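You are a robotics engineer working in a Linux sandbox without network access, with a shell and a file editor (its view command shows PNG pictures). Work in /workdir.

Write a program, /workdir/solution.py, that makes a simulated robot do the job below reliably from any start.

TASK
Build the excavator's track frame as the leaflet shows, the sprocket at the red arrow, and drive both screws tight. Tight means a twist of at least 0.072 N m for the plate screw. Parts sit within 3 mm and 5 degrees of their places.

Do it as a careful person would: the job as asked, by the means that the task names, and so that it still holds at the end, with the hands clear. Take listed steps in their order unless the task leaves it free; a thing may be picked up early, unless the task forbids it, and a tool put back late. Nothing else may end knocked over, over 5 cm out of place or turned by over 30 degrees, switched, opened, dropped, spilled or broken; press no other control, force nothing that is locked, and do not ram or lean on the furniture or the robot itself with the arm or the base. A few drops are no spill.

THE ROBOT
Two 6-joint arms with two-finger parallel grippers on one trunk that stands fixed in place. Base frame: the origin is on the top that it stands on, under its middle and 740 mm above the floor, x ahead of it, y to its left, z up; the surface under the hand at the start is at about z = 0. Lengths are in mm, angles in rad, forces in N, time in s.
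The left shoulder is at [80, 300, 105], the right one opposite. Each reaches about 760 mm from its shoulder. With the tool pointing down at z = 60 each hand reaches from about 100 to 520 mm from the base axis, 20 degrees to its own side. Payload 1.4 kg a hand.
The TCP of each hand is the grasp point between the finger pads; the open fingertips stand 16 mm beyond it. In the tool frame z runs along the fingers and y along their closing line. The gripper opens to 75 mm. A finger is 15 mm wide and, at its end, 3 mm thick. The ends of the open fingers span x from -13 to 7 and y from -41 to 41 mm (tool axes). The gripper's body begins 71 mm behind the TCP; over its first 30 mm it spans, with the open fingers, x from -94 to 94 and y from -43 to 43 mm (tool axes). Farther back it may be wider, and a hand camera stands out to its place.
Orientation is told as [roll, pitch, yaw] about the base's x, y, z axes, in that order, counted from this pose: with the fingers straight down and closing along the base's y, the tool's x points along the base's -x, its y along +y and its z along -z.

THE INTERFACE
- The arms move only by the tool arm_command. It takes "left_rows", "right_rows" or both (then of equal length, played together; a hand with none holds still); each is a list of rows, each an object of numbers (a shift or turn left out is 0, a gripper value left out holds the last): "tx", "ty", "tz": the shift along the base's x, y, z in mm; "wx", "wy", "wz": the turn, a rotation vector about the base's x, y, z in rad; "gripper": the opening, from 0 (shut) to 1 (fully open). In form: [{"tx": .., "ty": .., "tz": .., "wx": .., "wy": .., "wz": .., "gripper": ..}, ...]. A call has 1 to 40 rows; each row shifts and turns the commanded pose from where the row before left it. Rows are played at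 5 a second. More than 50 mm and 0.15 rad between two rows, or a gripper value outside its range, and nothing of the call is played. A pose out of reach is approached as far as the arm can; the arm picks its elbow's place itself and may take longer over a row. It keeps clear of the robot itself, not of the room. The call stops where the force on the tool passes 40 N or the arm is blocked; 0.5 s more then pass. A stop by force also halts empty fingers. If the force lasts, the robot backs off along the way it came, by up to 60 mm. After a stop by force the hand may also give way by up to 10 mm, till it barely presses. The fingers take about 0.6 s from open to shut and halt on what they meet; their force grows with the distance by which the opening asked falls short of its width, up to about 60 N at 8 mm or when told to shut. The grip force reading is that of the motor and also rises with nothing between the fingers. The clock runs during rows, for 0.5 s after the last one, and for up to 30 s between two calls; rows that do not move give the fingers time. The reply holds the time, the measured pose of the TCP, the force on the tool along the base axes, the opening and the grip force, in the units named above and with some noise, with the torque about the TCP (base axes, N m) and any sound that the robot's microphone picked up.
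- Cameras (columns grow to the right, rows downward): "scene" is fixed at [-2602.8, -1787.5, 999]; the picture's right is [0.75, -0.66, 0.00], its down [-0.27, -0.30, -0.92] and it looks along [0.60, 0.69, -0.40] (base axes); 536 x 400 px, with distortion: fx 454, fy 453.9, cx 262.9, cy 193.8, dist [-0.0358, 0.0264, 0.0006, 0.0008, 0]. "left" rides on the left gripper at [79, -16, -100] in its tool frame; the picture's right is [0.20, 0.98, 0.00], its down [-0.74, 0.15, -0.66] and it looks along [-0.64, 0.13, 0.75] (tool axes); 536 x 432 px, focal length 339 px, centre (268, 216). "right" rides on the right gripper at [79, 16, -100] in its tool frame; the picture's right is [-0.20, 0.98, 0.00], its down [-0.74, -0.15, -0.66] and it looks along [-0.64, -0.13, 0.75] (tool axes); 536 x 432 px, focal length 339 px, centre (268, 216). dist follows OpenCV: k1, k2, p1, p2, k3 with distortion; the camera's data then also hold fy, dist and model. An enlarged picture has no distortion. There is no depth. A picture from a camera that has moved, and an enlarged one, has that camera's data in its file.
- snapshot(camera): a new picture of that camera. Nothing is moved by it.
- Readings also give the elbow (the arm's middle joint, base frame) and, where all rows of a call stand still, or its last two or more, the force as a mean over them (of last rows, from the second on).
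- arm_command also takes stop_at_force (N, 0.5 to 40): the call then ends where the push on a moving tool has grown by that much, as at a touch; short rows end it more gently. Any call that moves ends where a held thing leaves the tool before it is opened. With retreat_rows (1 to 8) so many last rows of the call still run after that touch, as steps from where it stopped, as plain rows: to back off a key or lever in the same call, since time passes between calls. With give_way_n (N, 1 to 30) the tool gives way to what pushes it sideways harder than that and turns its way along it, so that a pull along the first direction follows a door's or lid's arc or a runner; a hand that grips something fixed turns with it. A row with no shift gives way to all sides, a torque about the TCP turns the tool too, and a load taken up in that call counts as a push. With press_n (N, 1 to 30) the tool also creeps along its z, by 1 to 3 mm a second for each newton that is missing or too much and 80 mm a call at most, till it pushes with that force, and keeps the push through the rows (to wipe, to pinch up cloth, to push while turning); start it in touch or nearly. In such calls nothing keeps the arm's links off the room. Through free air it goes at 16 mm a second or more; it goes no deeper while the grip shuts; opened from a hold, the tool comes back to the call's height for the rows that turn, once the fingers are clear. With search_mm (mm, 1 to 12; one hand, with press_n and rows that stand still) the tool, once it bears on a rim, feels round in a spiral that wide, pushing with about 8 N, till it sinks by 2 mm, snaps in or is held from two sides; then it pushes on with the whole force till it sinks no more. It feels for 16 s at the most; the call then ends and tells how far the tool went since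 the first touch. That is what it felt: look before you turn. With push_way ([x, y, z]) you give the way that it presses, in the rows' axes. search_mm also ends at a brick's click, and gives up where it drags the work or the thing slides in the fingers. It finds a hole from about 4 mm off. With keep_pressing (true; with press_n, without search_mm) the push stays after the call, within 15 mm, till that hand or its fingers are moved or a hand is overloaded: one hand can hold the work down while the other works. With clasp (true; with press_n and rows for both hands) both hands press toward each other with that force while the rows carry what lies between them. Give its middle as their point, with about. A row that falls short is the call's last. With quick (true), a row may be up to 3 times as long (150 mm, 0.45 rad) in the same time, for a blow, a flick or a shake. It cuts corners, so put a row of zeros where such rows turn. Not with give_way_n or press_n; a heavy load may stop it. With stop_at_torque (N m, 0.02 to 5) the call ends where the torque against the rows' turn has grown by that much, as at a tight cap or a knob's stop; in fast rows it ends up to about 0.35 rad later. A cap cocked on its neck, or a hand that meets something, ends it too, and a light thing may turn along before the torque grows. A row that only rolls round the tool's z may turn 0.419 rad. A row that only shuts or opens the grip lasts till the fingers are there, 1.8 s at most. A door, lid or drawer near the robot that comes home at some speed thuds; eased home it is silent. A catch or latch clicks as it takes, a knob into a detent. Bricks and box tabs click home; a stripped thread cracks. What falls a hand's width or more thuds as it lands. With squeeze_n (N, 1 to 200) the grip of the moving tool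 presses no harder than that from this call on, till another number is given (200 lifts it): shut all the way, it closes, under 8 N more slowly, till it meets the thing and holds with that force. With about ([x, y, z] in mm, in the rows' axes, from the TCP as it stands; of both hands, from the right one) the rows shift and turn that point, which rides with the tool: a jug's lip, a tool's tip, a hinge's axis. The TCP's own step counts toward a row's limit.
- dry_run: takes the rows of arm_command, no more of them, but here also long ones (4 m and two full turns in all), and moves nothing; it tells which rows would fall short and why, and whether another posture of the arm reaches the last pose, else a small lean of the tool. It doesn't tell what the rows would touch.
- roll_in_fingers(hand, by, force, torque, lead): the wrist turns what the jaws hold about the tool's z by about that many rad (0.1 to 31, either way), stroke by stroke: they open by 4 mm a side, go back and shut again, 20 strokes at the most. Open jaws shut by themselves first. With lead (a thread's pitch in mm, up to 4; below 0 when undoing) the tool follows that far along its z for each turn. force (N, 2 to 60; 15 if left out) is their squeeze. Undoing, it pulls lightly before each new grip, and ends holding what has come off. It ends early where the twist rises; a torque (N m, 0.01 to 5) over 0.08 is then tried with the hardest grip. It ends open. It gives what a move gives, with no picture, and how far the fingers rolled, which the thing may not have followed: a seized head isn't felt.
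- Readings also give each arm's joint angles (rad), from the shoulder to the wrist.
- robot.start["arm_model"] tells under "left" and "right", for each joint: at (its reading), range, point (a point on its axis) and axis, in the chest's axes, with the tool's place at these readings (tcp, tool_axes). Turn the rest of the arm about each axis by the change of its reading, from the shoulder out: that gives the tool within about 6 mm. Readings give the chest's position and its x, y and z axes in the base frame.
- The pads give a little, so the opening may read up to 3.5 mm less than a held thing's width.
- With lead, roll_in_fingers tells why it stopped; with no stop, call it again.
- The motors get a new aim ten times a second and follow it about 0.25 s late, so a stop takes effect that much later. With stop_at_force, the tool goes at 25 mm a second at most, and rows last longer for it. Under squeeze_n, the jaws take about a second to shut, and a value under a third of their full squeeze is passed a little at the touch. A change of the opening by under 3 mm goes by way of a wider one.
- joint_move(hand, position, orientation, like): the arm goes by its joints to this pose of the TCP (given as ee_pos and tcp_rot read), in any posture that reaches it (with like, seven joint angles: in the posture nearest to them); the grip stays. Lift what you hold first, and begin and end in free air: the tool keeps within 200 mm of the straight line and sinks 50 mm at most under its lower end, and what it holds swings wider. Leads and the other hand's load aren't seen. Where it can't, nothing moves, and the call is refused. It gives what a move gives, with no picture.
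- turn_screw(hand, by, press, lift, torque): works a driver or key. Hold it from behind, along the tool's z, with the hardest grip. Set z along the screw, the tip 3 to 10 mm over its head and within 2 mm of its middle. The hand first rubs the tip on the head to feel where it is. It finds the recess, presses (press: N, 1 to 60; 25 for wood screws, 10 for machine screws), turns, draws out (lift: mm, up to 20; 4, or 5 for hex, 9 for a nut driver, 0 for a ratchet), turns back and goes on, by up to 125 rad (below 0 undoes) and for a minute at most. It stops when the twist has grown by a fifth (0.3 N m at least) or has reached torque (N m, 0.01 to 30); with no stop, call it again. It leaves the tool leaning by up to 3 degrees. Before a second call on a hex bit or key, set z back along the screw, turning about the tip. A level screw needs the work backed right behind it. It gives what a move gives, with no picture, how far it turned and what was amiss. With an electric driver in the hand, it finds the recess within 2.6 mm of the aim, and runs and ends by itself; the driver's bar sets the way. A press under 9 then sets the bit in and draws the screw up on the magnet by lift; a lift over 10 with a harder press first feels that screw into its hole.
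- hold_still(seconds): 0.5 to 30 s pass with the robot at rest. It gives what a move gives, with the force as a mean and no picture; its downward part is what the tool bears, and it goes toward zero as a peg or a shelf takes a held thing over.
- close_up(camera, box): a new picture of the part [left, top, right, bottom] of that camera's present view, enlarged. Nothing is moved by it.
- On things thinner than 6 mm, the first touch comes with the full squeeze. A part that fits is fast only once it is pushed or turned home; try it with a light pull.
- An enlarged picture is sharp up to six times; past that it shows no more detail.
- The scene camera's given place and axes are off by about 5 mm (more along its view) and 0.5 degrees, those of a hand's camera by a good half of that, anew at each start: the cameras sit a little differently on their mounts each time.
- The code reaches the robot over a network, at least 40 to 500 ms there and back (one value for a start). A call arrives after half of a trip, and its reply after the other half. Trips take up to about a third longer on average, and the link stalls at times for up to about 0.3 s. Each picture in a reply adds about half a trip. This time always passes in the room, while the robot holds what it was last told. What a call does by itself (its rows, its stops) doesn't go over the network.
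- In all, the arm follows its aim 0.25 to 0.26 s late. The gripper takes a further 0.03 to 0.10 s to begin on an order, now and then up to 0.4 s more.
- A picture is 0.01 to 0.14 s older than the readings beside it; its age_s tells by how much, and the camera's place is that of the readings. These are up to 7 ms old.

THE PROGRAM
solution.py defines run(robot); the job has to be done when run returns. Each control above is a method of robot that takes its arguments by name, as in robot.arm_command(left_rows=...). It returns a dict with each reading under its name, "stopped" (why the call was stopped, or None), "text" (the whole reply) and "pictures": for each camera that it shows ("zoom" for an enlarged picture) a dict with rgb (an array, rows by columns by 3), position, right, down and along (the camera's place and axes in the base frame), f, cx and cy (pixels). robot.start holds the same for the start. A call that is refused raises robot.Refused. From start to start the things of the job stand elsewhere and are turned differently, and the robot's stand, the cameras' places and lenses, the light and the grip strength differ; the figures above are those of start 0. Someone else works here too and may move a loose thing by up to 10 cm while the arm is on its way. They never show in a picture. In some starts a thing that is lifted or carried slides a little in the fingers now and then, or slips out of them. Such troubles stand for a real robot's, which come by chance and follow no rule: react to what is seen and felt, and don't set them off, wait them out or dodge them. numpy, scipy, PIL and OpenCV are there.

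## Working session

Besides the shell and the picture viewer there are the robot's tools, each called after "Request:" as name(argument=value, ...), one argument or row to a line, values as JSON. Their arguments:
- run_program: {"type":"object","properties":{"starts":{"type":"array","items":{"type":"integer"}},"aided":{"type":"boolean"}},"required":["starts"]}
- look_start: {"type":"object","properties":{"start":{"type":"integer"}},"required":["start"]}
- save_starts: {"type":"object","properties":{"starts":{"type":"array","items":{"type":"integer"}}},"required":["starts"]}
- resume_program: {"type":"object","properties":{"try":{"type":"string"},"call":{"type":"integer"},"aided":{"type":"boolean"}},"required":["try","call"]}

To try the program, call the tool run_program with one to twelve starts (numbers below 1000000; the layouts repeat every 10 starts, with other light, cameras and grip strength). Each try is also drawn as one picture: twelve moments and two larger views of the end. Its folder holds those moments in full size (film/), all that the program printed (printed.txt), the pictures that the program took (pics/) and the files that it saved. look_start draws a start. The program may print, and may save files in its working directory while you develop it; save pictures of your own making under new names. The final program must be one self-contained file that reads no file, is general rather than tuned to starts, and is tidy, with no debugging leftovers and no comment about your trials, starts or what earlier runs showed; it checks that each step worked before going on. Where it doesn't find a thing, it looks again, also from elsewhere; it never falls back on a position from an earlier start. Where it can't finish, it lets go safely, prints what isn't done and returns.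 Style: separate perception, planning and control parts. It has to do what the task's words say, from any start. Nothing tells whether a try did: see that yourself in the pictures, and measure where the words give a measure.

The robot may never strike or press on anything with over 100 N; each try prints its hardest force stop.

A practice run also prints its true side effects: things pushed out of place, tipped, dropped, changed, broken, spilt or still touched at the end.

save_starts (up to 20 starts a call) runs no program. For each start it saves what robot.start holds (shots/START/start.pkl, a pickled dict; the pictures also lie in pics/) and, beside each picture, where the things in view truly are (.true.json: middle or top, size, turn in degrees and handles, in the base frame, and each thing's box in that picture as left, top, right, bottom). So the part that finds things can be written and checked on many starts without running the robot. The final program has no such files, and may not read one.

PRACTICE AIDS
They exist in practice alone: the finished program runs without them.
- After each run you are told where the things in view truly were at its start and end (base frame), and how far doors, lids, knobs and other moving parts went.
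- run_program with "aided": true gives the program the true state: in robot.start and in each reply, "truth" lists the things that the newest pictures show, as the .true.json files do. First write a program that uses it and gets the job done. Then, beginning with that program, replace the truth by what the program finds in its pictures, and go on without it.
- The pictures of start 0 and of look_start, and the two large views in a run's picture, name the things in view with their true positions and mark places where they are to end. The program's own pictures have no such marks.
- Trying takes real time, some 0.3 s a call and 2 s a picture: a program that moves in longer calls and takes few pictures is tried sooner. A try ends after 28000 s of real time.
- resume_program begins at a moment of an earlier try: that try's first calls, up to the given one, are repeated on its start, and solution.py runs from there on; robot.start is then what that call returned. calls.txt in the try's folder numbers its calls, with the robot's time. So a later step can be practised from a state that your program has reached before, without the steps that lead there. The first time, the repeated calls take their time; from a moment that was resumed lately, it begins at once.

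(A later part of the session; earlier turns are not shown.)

```bash
cd /workdir; cat src/e_scene.py; cat dev/brief.py dev/t_truth.py dev/sh.py
```

```text
from d_fit import *
# ======================================================================================================
# Perception: what stands on the table
# ======================================================================================================

WORK_MIDDLE = np.array([150.0, -150.0, 0.0])
MAP_CELL, STRAY_REACH = 4.0, 28.0
MAP = np.dstack([*np.meshgrid(np.arange(-300, 900, MAP_CELL), np.arange(-900, 900, MAP_CELL)), np.zeros((450, 300))])


def disc(diameter):
    size = int(diameter) // 2 * 2 + 1
    return cv2.getStructuringElement(cv2.MORPH_ELLIPSE, (size, size))


def morph(mask, operation, diameter):
    return cv2.morphologyEx(mask.astype(np.uint8), operation, disc(diameter)) > 0


def log_colours(rgb):
    """Per pixel the logarithms of green, of red over green and of blue over green."""
    logs = np.log(cv2.GaussianBlur(rgb.astype(np.float32), (0, 0), 1.0) + 6)
    return np.dstack([logs[..., 1], logs[..., 0] - logs[..., 1], logs[..., 2] - logs[..., 1]])


def sample(view, image, points):
    """The image's values where the view shows these points; zero outside of it."""
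    pixels = view.pixels(points).astype(np.float32)
    values = cv2.remap(image.astype(np.float32), pixels.reshape(-1, pixels.shape[-2], 2), None, cv2.INTER_NEAREST)
    return values.reshape(pixels.shape[:-1] + image.shape[2:])


def covered(view, hulls, margin=0):
    """The pixels that these convex sets of points cover, and those up to margin pixels around them."""
    mask = np.zeros(view.rgb.shape[:2], np.uint8)
    for points in hulls:
        ahead = points[(points - view.eye) @ view.camera[:3, 2] > 20]
        if len(ahead) > 2:
            cv2.fillConvexPoly(mask, cv2.convexHull(view.pixels(ahead).round().astype(np.int32)), 1)
    return morph(mask, cv2.MORPH_DILATE, 2 * margin + 1)


def behind_gripper(view):
    return covered(view, [apply(view.tool, solid.corners) for solid in view.gripper], view.f / 60)


class TableColour:
    """The green of the table's top as one camera shows it."""

    def __init__(self, views):
        colours = np.vstack([log_colours(view.rgb)[~behind_gripper(view) & (view.rgb.max(2) < 250)][::7]
                             for view in views])
        colours = colours[(colours[:, 1] + colours[:, 2] / 2 < 0) & (colours[:, 0] > np.median(colours[:, 0]) - 0.4)]
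        counts, reds, blues = np.histogram2d(colours[:, 1], colours[:, 2], np.arange(-0.8, 0.6, 0.02))
        row, column = np.unravel_index(cv2.GaussianBlur(counts, (0, 0), 1).argmax(), counts.shape)
        self.green = np.median(colours[np.linalg.norm(colours[:, 1:] - (reds[row], blues[column]), axis=1) < 0.05], 0)

    def relative(self, view):
        return log_colours(view.rgb) - self.green

    def table(self, view):
        light, red, blue = self.relative(view).transpose(2, 0, 1)
        washed_out = (view.rgb[..., 1] > 250) & (view.rgb[..., 2] > 200) & (self.green[0] > np.log(215))
        return (np.hypot(red, blue) < 0.09) & (light > -0.7) | washed_out

    def wooden(self, view):
        _, red, blue = self.relative(view).transpose(2, 0, 1)
        return (red > 0.15) & (blue < -0.12)

    def pale(self, view):
        """Paper, and the floor beyond the table's edge."""
        light, red, blue = self.relative(view).transpose(2, 0, 1)
        return (light > -0.25) & (red - blue < 0.4)


def find_sheets(view, colour):
    """Frame and side plate, found by their red arrows: (shape, fit) for each that the view shows."""
    relative, table, open_view = colour.relative(view), colour.table(view), ~behind_gripper(view)
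    red = relative[..., 1] > np.where(relative[..., 2] > -0.25, 0.45, 0.7)
    _, _, stats, centres = cv2.connectedComponentsWithStats(red.astype(np.uint8))
    inner, outer = sheet_rim(6) * (0.92, 0.7, 1), sheet_rim(6) * (1.1, 1.4, 1)
    found = []
    for area, centre in zip(stats[1:, cv2.CC_STAT_AREA], centres[1:]):
        area *= (norm(view.on_level(centre, 0) - view.eye) / view.f) ** 2
        if not 100 < area < 700:
            continue
        around = view.on_level(centre, 0) + circle_edge(0, 0, 0, 16, 12)[:, :3]
        yellow = np.median(sample(view, relative[..., 1] - relative[..., 2], around)) > 0.22
        shape, level, face = (PLATE, REST_LEVEL, PLATE_THICKNESS) if yellow else (FRAME, 0.0, SHEET)
        arrow = view.on_level(centre, level + face) - face * UP
        places = [flat_pose(*arrow[:2], yaw, level) @ pose((*-ARROW.mean(0), 0))
                  for yaw in np.radians(np.arange(0, 360, 3))]
        votes = np.where(table, 1.0, -1.0) * open_view
        inside, outside = (sample(view, votes, np.array([apply(place, ring) for place in places])).mean(1)
                           for ring in (inner, outer))
        best = np.argmax(outside - inside)
        if outside[best] > 0.15 and inside[best] < -0.4:
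            fit = fit_sheet_freely(view, shape, places[best])
            if fit.share > 0.6 and fit.count > 80:
                found.append((shape, fit))
    return found


def bulky(mask, scale):
    """What of a mask (scale: mm a pixel) belongs to things far larger than the loose parts."""
    inner = cv2.distanceTransform(mask.astype(np.uint8), cv2.DIST_L2, 3) * scale > 36
    return mask & (cv2.distanceTransform((~inner).astype(np.uint8), cv2.DIST_L2, 3) * scale < 56)


@dataclass
class Overview:
    """A picture from high above the table, with its camera's table colour and the robot's parts that stand in it."""
    view: View
    colour: TableColour
    robot: list

    def open_to_view(self):
        return ~behind_gripper(self.view) & ~covered(self.view, self.robot, 3)

    def odd_pixels(self, sheets):
        """What differs from the bare table around it, and belongs neither to these hulls nor to anything bulky."""
        view, scale = self.view, self.view.eye[2] / self.view.f
        known = covered(view, sheets, 3 / scale) | ~self.open_to_view()
        table = self.colour.table(view)
        weight = (morph(table, cv2.MORPH_ERODE, 4 / scale) & ~known).astype(np.float32)
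        weighted = np.dstack([view.lab * weight[..., None], weight])
        ground = cv2.GaussianBlur(weighted, (0, 0), 5 / scale) + 0.02 * cv2.blur(weighted, (int(80 / scale),) * 2)
        odd = np.linalg.norm(view.lab - ground[..., :3] / (ground[..., 3:] + 1e-6), axis=2) > 9
        large = morph(bulky(~morph(table, cv2.MORPH_OPEN, 5 / scale) & ~known, scale), cv2.MORPH_DILATE, 6 / scale)
        return morph(odd, cv2.MORPH_CLOSE, 4 / scale) & ~known & ~large


def thickest_spot(view, odd):
    """The middle of the thickest patch of odd pixels and that patch, or None where only specks are left."""
    scale = view.eye[2] / view.f
    depth = cv2.distanceTransform(odd.astype(np.uint8), cv2.DIST_L2, 3) * scale
    row, column = np.unravel_index(depth.argmax(), depth.shape)
    if depth[row, column] < 1.7:
        return None
    rows, columns = np.indices(odd.shape)
    labels = cv2.connectedComponents(odd.astype(np.uint8))[1]
    patch = (labels == labels[row, column]) & (np.hypot(rows - row, columns - column) * scale < 45)
    return np.array([columns[patch].mean(), rows[patch].mean()]), patch


def fit_part(view, shape, pixel, reach, lying=False, level=0.0):
    """The best pose of a part that stands or lies within reach (mm) of what the view shows at that pixel."""
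    rest = shifted(shape.lying if lying else pose(), level * UP)
    middle = apply(rest, UP * shape.height / 2)
    guess = shifted(rest, view.on_level(pixel, middle[2]) - middle)
    return fit_lying([view], shape, guess, reach, np.radians(np.arange(0, 360, 12)) if lying else shape.turns)


def identify(view, colour, pixel, reach, sheets):
    """The part that an enlarged picture shows near that pixel, on the table or in the screw block; or None."""
    table, bare = colour.table(view), ~behind_gripper(view) & ~covered(view, sheets)
    found = {}
    for shape, lying in [(shape, False) for shape in PARTS] + [(shape, True) for shape in PARTS if shape.rests_on]:
        fit = fit_part(view, shape, pixel, reach, lying)
        hull, scale = Thing(shape, fit.pose).hull, norm(fit.pose[:3, 3] - view.eye) / view.f
        sight = view.in_sight(hull).mean()
        if (fit.share < 0.62 or fit.count < 25 or fit.least_share < 0.42
                or lying and (fit.least_share < 0.5 or sight < 0.6)):
            continue
        around = covered(view, [hull], 5 / scale) & ~covered(view, [hull], 1.5 / scale) & bare
        if (table & around).sum() > (0.6 if lying and fit.least_share < 0.66 else 0.35) * around.sum():
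            place = fit.pose
        elif shape is SCREW and not lying and (colour.pale(view) & around).sum() < 0.3 * around.sum():
            place = fit_part(view, shape, view.pixels(hull.mean(0)), 4, level=BLOCK_LEVEL).pose
        else:
            continue
        found[Thing(shape, place, sight * fit.share)] = fit.count * fit.share ** 2
    return max(found, key=found.get, default=None)


def leaning_poses(shape):
    """A spread of the poses in which a part may lean on something, with its top toward x and its lowest rim at 0."""
    leans = (0.3, 0.6, 0.9, 1.2) if shape in SLIM_PARTS else () if shape is SCREW else (0.25, 0.5)
    rims = np.vstack([solid.hull for solid in shape.solids])
    rotations = [turn((0, lean, 0)) @ turn(spin * UP) for lean in leans for spin in shape.turns[::4]]
    return [pose(-(rims @ rotation[2]).min() * UP, rotation) for rotation in rotations]


def identify_stray(view, shape, point, floor_at, known):
    """The part of that shape that has dropped near that point, on or against the known things; or None.

    floor_at tells the level of the table, the frame or the plate at a point.
    """
    def placed(rest, level):
        return shifted(rest, (*(point - apply(rest, UP * shape.height / 2))[:2], level))

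    view.ignore(covered(view, [thing.hull for thing in known if thing.shape is shape], 4))
    others, headings = [(thing.shape, thing.pose) for thing in known], np.radians(np.arange(0, 360, 15))
    rests = [(pose(), shape.turns)] + [(shape.lying, headings)] * bool(shape.rests_on)
    levels = {floor_at(point + STRAY_REACH * heading(angle)) for angle in headings}
    tries = [(fit_lying([view], shape, placed(rest, level), STRAY_REACH, turns, others), level)
             for level in levels for rest, turns in rests]
    tries += [(fit_propped([view], shape, placed(rest, max(levels)), STRAY_REACH, headings, others), None)
              for rest in leaning_poses(shape)]
    found = {}
    for fit, level in tries:
        thing = Thing(shape, fit.pose, fit.share)
        thing.floor = floor_at(thing.middle)
        if fit.share > 0.66 and fit.count > 45 and fit.least_share > 0.5 and level in (None, thing.floor):
            found[thing] = fit.count * fit.share ** 2 * (0.85 if level is None else 1)
    return max(found, key=found.get, default=None)


class TableMap:
    """Where the table has been seen bare, and where the air has been seen through at a screwdriver's height."""

    def __init__(self):
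        self.bare, self.airy = np.zeros((2, *MAP.shape[:2]), bool)
        self.times_seen, self.times_pale = np.zeros((2, *MAP.shape[:2]))

    def add(self, overview):
        view, colour, clear = overview.view, overview.colour, overview.open_to_view()
        table = colour.table(view)
        self.bare |= sample(view, clear & morph(table, cv2.MORPH_OPEN, view.f / 100), MAP) > 0
        low = morph(clear & morph(table | colour.wooden(view), cv2.MORPH_CLOSE, view.f / 80),
                    cv2.MORPH_ERODE, view.f / 40)
        self.airy |= sample(view, low, np.array([MAP + level * UP for level in (115, 140, 165)])).any(0)
        self.times_seen += sample(view, clear, MAP)
        self.times_pale += sample(view, clear & colour.pale(view), MAP)

    @staticmethod
    def at(cells, points):
        index = ((np.asarray(points)[..., :2] - MAP[0, 0, :2]) / MAP_CELL).round().astype(int)
        index = np.clip(index, 0, np.array(cells.shape[::-1]) - 1)
        return cells[index[..., 1], index[..., 0]]

    def clutter(self, known):
        """Upright columns (x, y, radius, top) that fill what stands on the table apart from the known hulls.

        Small things are low; bulky ones are as tall as the tool block or its drivers; pale ones slope like the leaflet.
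        """
        free = np.zeros(self.bare.shape, np.uint8)
        for hull in known:
            cv2.fillConvexPoly(free, cv2.convexHull(((hull - MAP[0, 0])[:, :2] / MAP_CELL).round().astype(np.int32)), 1)
        free = self.bare | morph(free, cv2.MORPH_DILATE, 24 / MAP_CELL)
        unseen, paleness = self.times_seen == 0, self.times_pale / np.maximum(self.times_seen, 1)
        taken = morph(~unseen & ~free, cv2.MORPH_OPEN, 3)
        pale = cv2.blur(paleness * taken, (21, 21)) > 0.3 * cv2.blur(1.0 * taken, (21, 21))
        tall, sloping = bulky(taken, MAP_CELL) & ~pale, bulky(taken | unseen, MAP_CELL) & taken & pale
        drivers = tall & morph(tall & ~self.airy, cv2.MORPH_DILATE, 3)
        points = MAP[::3, ::3][(taken | unseen)[::3, ::3]]
        toward_robot = points[:, None] - unit(points - WORK_MIDDLE)[:, None] * np.arange(0, 200, MAP_CELL)[:, None]
        behind_edge = np.cumsum(self.at(free, toward_robot), axis=1) == 0
        on_slope = (self.at(sloping, toward_robot) & behind_edge).any(1) & ~behind_edge[:, -1]
        tops = np.select([self.at(drivers, points), self.at(tall, points), on_slope, self.at(taken & ~sloping, points)],
                         [230, 72, 1.4 * MAP_CELL * behind_edge.sum(1), 19])
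        return np.column_stack([points[:, :2], np.full(len(points), 8.0), tops])[tops > 0]
import sys,re
run,step=sys.argv[1],sys.argv[2]; on=False; n=0
for l in open(f'/workdir/runs/{run}/trace.txt'):
    if '== ' in l: on=f'== {step} ' in l
    if not on or 'identify none' in l or 'identify_stray none' in l or 'would_pass' in l or 'learn' in l: continue
    if len(sys.argv)>4 and not re.search(sys.argv[4],l): continue
    l=re.sub(r'pick q \[.*?\] |put q \[.*?\] ','',l); l=re.sub(r' +',' ',l.strip())
    print(l[:150]); n+=1
    if n>=int(sys.argv[3]): break
from dv import *
d=loadrun(sys.argv[1]); last=None
for k,p in enumerate(d['pics']):
    if int(sys.argv[3])<=k<=int(sys.argv[4]):
        s=sorted((tuple(np.round(t['centre']).tolist()),tuple(t['foot_top_z'])) for t in p['truth'] or [] if t['name']==sys.argv[2])
        if s and s!=last: print(k,p['tag'],s); last=s
import sys
from dv import *; from mont import mont
d=loadrun(sys.argv[1]); a=sys.argv[2] if len(sys.argv)>2 else ':'
n=len(d['pics']); ks=[]
for part in a.split(','):
    if ':' in part: ks+=list(range(n))[slice(*[int(x) if x else None for x in part.split(':')])]
    elif part.lstrip('-').isdigit(): ks.append(int(part)%n)
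    else: ks+=[k for k in range(n) if d['pics'][k]['tag'].startswith(part)]
cols=int(sys.argv[3]) if len(sys.argv)>3 else 4; sc=float(sys.argv[4]) if len(sys.argv)>4 else 0.7
mont([cv2.resize(rgb_of(d['pics'][k]),(536,432),interpolation=cv2.INTER_AREA) for k in ks],'/tmp/a.png',cols,sc,[f"{k} {d['pics'][k]['tag']}" for k in ks])
```

```bash
cd /workdir; cat dev/dv.py | head -220
```

```text
import sys; sys.path[:0]=['/workdir/src','/workdir/dev']
import built
from built import *
import pickle,time
np.set_printoptions(suppress=True,precision=2,linewidth=200)
LOG=[]; TRACE=[]
_view_of=Hand.view_of
def _vo(self,picture):
    v=_view_of(self,picture); LOG.append(dict(tag=sys._getframe(2).f_code.co_name,side=self.side,rgb=cv2.imencode('.png',v.rgb)[1],f=v.f,centre=v.centre,read_tool=v.reading,q=self.q.copy(),opening=v.opening,errors=self.arm.errors.copy(),mount=self.arm.mount,truth=getattr(self.robot,'truth',None),t=getattr(self,'time',0),load=self.load and (self.load.shape.name,self.load.pose.copy()))); print(f'[{len(LOG)-1}]',end=''); return v
Hand.view_of=_vo
_take=Hand.take
def take(self,reply):
    extra=[l for l in reply['text'].split('\n') if not l.startswith(('left_','right_','chest','time')) and 'joints allow' not in l and 'stops so far' not in l and 'of its own' not in l and l!='taken']
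    if extra or reply['stopped']: print('  !',self.side,reply['time'],reply['stopped'],extra)
    self.time=reply['time']; self.F=np.array(reply[self.side+'_contact_force']); self.G=reply[self.side+'_grasp_force']
    return _take(self,reply)
Hand.take=take
class Spy:
    def __init__(s,robot): s._r=robot; s.start=robot.start; s.Refused=robot.Refused; s.truth=robot.start.get('truth'); s.n=0
    def __getattr__(s,k):
        f=getattr(s._r,k)
        def g(**kw):
            o=f(**kw); s.n+=1
            if o.get('truth'): s.truth=o['truth']
            return o
        return g
_play=Hand.play
def play(self,steps,opening=None,**o):
    a=self.tool
    try: return _play(self,steps,opening,**o)
    finally: TRACE.append(dict(by=sys._getframe(1).f_code.co_name,side=self.side,t=self.time,n=getattr(self.robot,'n',0),pic=len(LOG),cmd=np.sum(steps,0),did=difference(self.tool,a),tip=apply(self.tool,FINGERTIP),pt=apply(self.tool,self.point),F=self.F,G=self.G,tw=self.twist,op=self.opening,q=self.q,tool=self.tool))
Hand.play=play
def save(robot,**k): pickle.dump(dict(start=robot.start,pics=LOG,trace=TRACE,**k),open('log.pkl','wb'))
def true(robot,name,near=None):
    ts=[t for t in robot.truth if t['name']==name]
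    if near is not None: ts.sort(key=lambda t:norm(np.array(t['centre'][:2])-near[:2]))
    return ts[0] if ts else None
def tpose(t): return flat_pose(t['centre'][0],t['centre'][1],np.radians(t['yaw']),t['foot_top_z'][0])
def rgb_of(p): return p['rgb'] if p['rgb'].ndim==3 else cv2.imdecode(p['rgb'],1)
def view_of(d,k,arm=None):
    p=d['pics'][k]
    if arm is None:
        arm=ArmModel(d['start'],p['side']); arm.mount=p['mount']; arm.errors=p['errors']
    cam=p['read_tool']@arm.given_mount
    return View(dict(rgb=rgb_of(p),f=p['f'],cx=p['centre'][0]+.5,cy=p['centre'][1]+.5,position=cam[:3,3],right=cam[:3,0],down=cam[:3,1],along=cam[:3,2]),arm,p['q'],p['opening'])
def tipped(start,side):
    arm=ArmModel(start,side); arm.mount=camera_mount(View(start['pictures'][side],arm,read_joints(start,side),75)); return arm
def loadrun(r):
    import glob
    return pickle.load(open(glob.glob(f'/workdir/runs/{r}*/log.pkl')[0],'rb'))
def overlay(v,things,k=1,others=()):
    im=cv2.resize(v.rgb,None,fx=k,fy=k,interpolation=cv2.INTER_CUBIC)
    for (s,p),c in zip(things,itertools.cycle([(0,255,0),(255,0,255),(0,255,255),(255,60,0)])):
        for u in v.outline(s,p,others)[1]: cv2.circle(im,tuple(np.round((u+0.5)*k-0.5).astype(int)),0 if k<2 else 1,c,-1)
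    return im
def true_columns(layout,skip=()):
    C=[(0,0,52,70),(0,0,25,900),(60,300,45,130),(60,-300,45,130)]
    for t in layout:
        if 'size' not in t or t['name'] in ('plate rest','track frame') or any(t is s for s in skip): continue
        T=tpose(t); a,b,h=t['size']; top=t['foot_top_z'][1]
        if a<60: C.append((*t['centre'][:2],a/2*(1.3 if 'electric' in t['name'] else 1),top)); continue
        for x in np.arange(-a/2+8,a/2,16):
            for y in np.arange(-b/2+8,b/2,16):
                p=apply(T,(x,y,0)); C.append((p[0],p[1],10,min(top,(y+b/2+8)*1.4) if 'leaflet' in t['name'] else top))
    return np.array(C,float)
LAY=pickle.load(open('/workdir/dev/layouts.pkl','rb'))
SH={s.name:s for s in PARTS}
NAMED={**SH,'PLATE':PLATE,'FRAME':FRAME,**{f'seat{i}':s for i,s in enumerate(SEATS)}}
class _P(pickle.Pickler):
    def persistent_id(s,o):
        if isinstance(o,Spy): return 'robot'
        for k,v in NAMED.items():
            if o is v: return k
    def reducer_override(s,o):
        if isinstance(o,View): return _mkview,(o.__dict__.setdefault('_jpg',None) is None and o.__dict__.update(_jpg=cv2.imencode('.jpg',o.rgb,[1,93])[1]) or o._jpg,{k:v for k,v in o.__dict__.items() if k not in ('rgb','lab','edge_field','_jpg')})
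        return NotImplemented
def _mkview(png,d):
    v=View.__new__(View); v.__dict__.update(d); v.rgb=cv2.imdecode(png,1); return v
def checkpoint(robot,J,name):
    with open(f'ck_{name}.pkl','wb') as f: _P(f).dump(J)
def restore(robot,path):
    class U(pickle.Unpickler):
        def persistent_load(s,k): return robot if k=='robot' else NAMED[k]
    return U(open('/workdir/runs/'+path,'rb')).load()

# ---- tracing
def fmt(p): return f"{np.round(p[:3,3],1)} lean {np.degrees(lean_of(p)):.1f} yaw {np.degrees(yaw_of(p)):.1f}"
def wrapf(name,show):
    f=getattr(built,name)
    def g(*a,**k):
        r=f(*a,**k); m=show(r,*a,**k)
        if m: print('   ',name,m)
        return r
    setattr(built,name,g)
def wrapm(cls,name,show,before=None):
    f=getattr(cls,name)
    def g(self,*a,**k):
        if before: print(before(self,*a,**k))
        r=f(self,*a,**k); m=show and show(r,self,*a,**k)
        if m: print('   ',name,m)
        return r
    g.__name__=name; setattr(cls,name,g)
def show_route(r,*a):
    if not r: return 'none'
    t=r.transfer
    return f"{r.mode.name} {r.merit:.0f} {r.hand.side} {r.thing.middle.round()} lies {r.thing.lies} pick q {t.pick.postures[1].round(2)} yaw {np.degrees(hand_yaw(t.pick.tool)):.0f} gap {t.pick.gap:.0f} merit {t.pick.merit:.0f}+{t.put.merit:.0f} tilt {np.pi-lean_of(t.pick.tool):.2f} put q {t.put.postures[1].round(2)} gap {t.put.gap:.0f} at {t.put.tool[:3,3].round()}"
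def trace():
    sf=lambda r,shape: f"{shape.name} {fmt(r.pose)} share {r.share:.2f} n {r.count}"
    wrapf('fit_lying',lambda r,v,shape,*a,**k: sys._getframe(2).f_code.co_name not in('fit_part','identify_stray') and sf(r,shape))
    wrapf('fit_held',lambda r,v,shape,g,*a,**k: f"{shape.name} moved {np.round(v.tool[:3,:3].T@(r.pose-g)[:3,3],1)} lean {np.degrees(lean_of(r.pose)):.1f} share {r.share:.2f} n {r.count}")
    wrapf('fit_on_pin',lambda r,v,shape,seat,*a,**k: f"{shape.name} off {np.round((r.pose-seat)[:3,3],1)} lean {np.degrees(lean_of(r.pose)):.1f} share {r.share:.2f} n {r.count}")
    wrapf('identify',lambda r,v,c,px,reach,sh: f"{r.shape.name} {fmt(r.pose)} ev {r.evidence:.2f}" if r else f"none at {v.on_level(px,10).round()}")
    wrapf('identify_stray',lambda r,v,shape,p,*a: f"{r.shape.name} {fmt(r.pose)} ev {r.evidence:.2f} floor {r.floor:.1f} mid {r.middle.round()}" if r else f"none at {p.round()}")
    wrapf('fit_propped',lambda r,v,shape,*a,**k: sys._getframe(2).f_code.co_name=='reach_for' and sf(r,shape))
    wrapf('learn',lambda r,arm,s,u: f"{np.round(r,1)} {[fmt(t.pose) for t in u]} base {arm.errors[21:24].round(1)}")
    wrapf('plan_stroke',lambda r,*a: f"{r[0]-r[1]:.2f}")
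    wrapf('plan_plate_hold',lambda r,*a: 'none' if r is None else f"{r[:3,3].round()} {np.degrees(np.pi-lean_of(r)):.0f}")
    wrapm(Handler,'route',show_route)
    wrapm(Handler,'shoving_route',show_route)
    wrapm(Hand,'lower',lambda r,h,tool,*a,**k: f"left {r:.1f} miss {h.miss(tool).round(1)} F {h.push}")
    wrapm(Hand,'grip',lambda r,h,*a: sys._getframe(2).f_code.co_name!='drive_screw' and f"opening {h.opening}")
    wrapm(Hand,'twirl',lambda r,h,*a,**k: k and f"stop {r} twist {h.twist} opening {h.opening}")
    wrapm(Hand,"would_pass",lambda r,h,way: not r and f"no {len(way)} {np.round(way[-1],2).tolist()}")
    wrapm(Scout,'prepare',None,lambda s,h: f'  prepare {h.side}')
    wrapm(Scout,'find_again',lambda r,s,h,sheet: fmt(sheet.pose))
class Enough(Exception): pass
def develop(robot,resume=None,step=0,stop=None,strokes=None):
    robot=Spy(robot); t0=time.time(); trace()
    J=restore(robot,f'{resume}/ck_{step}.pkl') if resume else Builder(robot)
    if not hasattr(J.bench.map,'airy'):
        from t_carve import remake
        J.bench.map=remake(resume)[1]; J.bench.remap()
    steps=list(J.steps())[:stop]; persist=Builder.persist; k=STEP; k[0]=step
    def p(self,name,f):
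        checkpoint(robot,self,k[0]); print(f"== {k[0]} {name} call {robot.n} sim {max(getattr(h,'time',0) for h in self.hands)} real {time.time()-t0:.0f}"); k[0]+=1
        cnt[0]=0; sys.stdout.flush()
        try: return persist(self,name,f)
        except Enough: self.hand.rise(); return True
    cnt=[0]; tw=Hand.twirl
    def twirl(self,*a,**kw):
        r=tw(self,*a,**kw); cnt[0]+=not kw
        if strokes and cnt[0]>=strokes: raise Enough()
        return r
    Hand.twirl=twirl
    Builder.persist=p; Builder.steps=lambda self: steps[step:]
    try: undone=J.build()
    finally: save(robot)
    print('UNDONE',undone,'sim',max(h.time for h in J.hands),'real',round(time.time()-t0))
def layout_of(robot):
    t=[t for t in robot.start['truth'] if t['name'] in('track frame','side plate')]
    for k in range(10):
        if all(any(u['name']==v['name'] and norm(np.subtract(u['centre'],v['centre']))<3 for u in LAY[k] if 'centre' in u) for v in t): return k
def let_fall(h,why):
    print('  INJECTED DROP',why,h.load.shape.name,h.carried[:3,3].round())
    h.play([STILL],min(75,h.opening+16)); h.play([STILL],0); raise Setback('the held thing left the tool')
def inject(rise=(),over=()):
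    """test faults: lets the load fall in these steps, at the top of the lift or over its place"""
    rise,over=list(rise),list(over); r0=Hand.rise; m0=Handler.measure_load
    def r(self,*a,**k):
        r0(self,*a,**k)
        if self.load and STEP[0]-1 in rise and sys._getframe(1).f_code.co_name in('pick','lift_plate'): rise.remove(STEP[0]-1); let_fall(self,'rise')
    def m(self,hand,*a,**k):
        if STEP[0]-1 in over: over.remove(STEP[0]-1); let_fall(hand,'over')
        return m0(self,hand,*a,**k)
    Hand.rise=r; Handler.measure_load=m
STEP=[0]
def droptest(robot,resume=None,step=0,stop=14):
    """test faults: lets parts fall over the frame and the plate; a failed step is skipped"""
    import io,contextlib,zlib
    r=np.random.default_rng(zlib.crc32(robot.start['pictures']['right']['rgb'].tobytes())); kind=int(r.integers(2))
    only=[0,1+kind,3+kind]+sorted(int(k) for k in r.choice([5,6,7,8],2,replace=False))+[int(r.choice([9,10])),11,12,13]
    drop=set(int(k) for k in r.choice(only[1:6],4,replace=False))|{12+kind}
    if resume: drop={k for k in drop if k>step}
    pending=[0]
    def falling(name):
        f=getattr(Builder,name)
        def g(self,hand,put,where):
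            if STEP[0]-1 in drop:
                drop.remove(STEP[0]-1); sheet=self.bench.sheets[self.bench.plate_on]
                at=apply(inverse(sheet.pose),hand.carried[:3,3]); x=np.clip(at[0]+r.uniform(-50,50),-110,110)
                p=apply(sheet.pose,(x,r.uniform(-24,24),0))
                hand.line(shifted(hand.tool,(p-hand.carried[:3,3])*(1,1,0)),15); pending[0]=1; let_fall(hand,'over')
            return f(self,hand,put,where)
        setattr(Builder,name,g)
    falling('slide_on'); falling('insert_screw')
    ts=Scout.take_stock
    def quick(self,shapes,near=None):
        if not pending[0]: return ts(self,shapes,near)
        pending[0]=0; h=self.hands[0]
        for q in sorted(NEAR_OVERLOOKS,key=lambda q:norm((h.arm.real_at(q)[:3,3]-near)[:2]))[:2]:
            if set(shapes)&set(self.bench.lacking()): self.scan(h,q)
        self.bench.remap()
    Scout.take_stock=quick
    built.PATIENCE=6
    p0=Builder.persist; res=[]
    def p(self,name,f):
        k=STEP[0]-1
        if k not in only: return True
        was=k in drop; ok=p0(self,name,f); res.append(f"{k}{'*'*was}{'' if ok else ' FAIL'}")
        if not ok:
            with suppress(Setback): self.withdraw()
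        return ok or k not in (0,11)
    Builder.persist=p
    out=io.StringIO()
    try:
        with contextlib.redirect_stdout(out): develop(robot,resume,step,stop)
    finally:
        open('trace.txt','w').write(out.getvalue()); print(res)
```

```bash
cd /workdir; for s in 1 2 7; do echo "##### $s"; cat runs/052_start$s/printed.txt | head -60; done
```

```text
##### 1
['0', '2*', '4*', '7*', '8*', '9', '11', '12', '13*']
##### 2
['0', '1*', '3*', '5*', '6*', '9', '11', '12*', '13']
##### 7
['0', '2*', '4* FAIL', '5', '8* FAIL', '9*', '11 FAIL']
```

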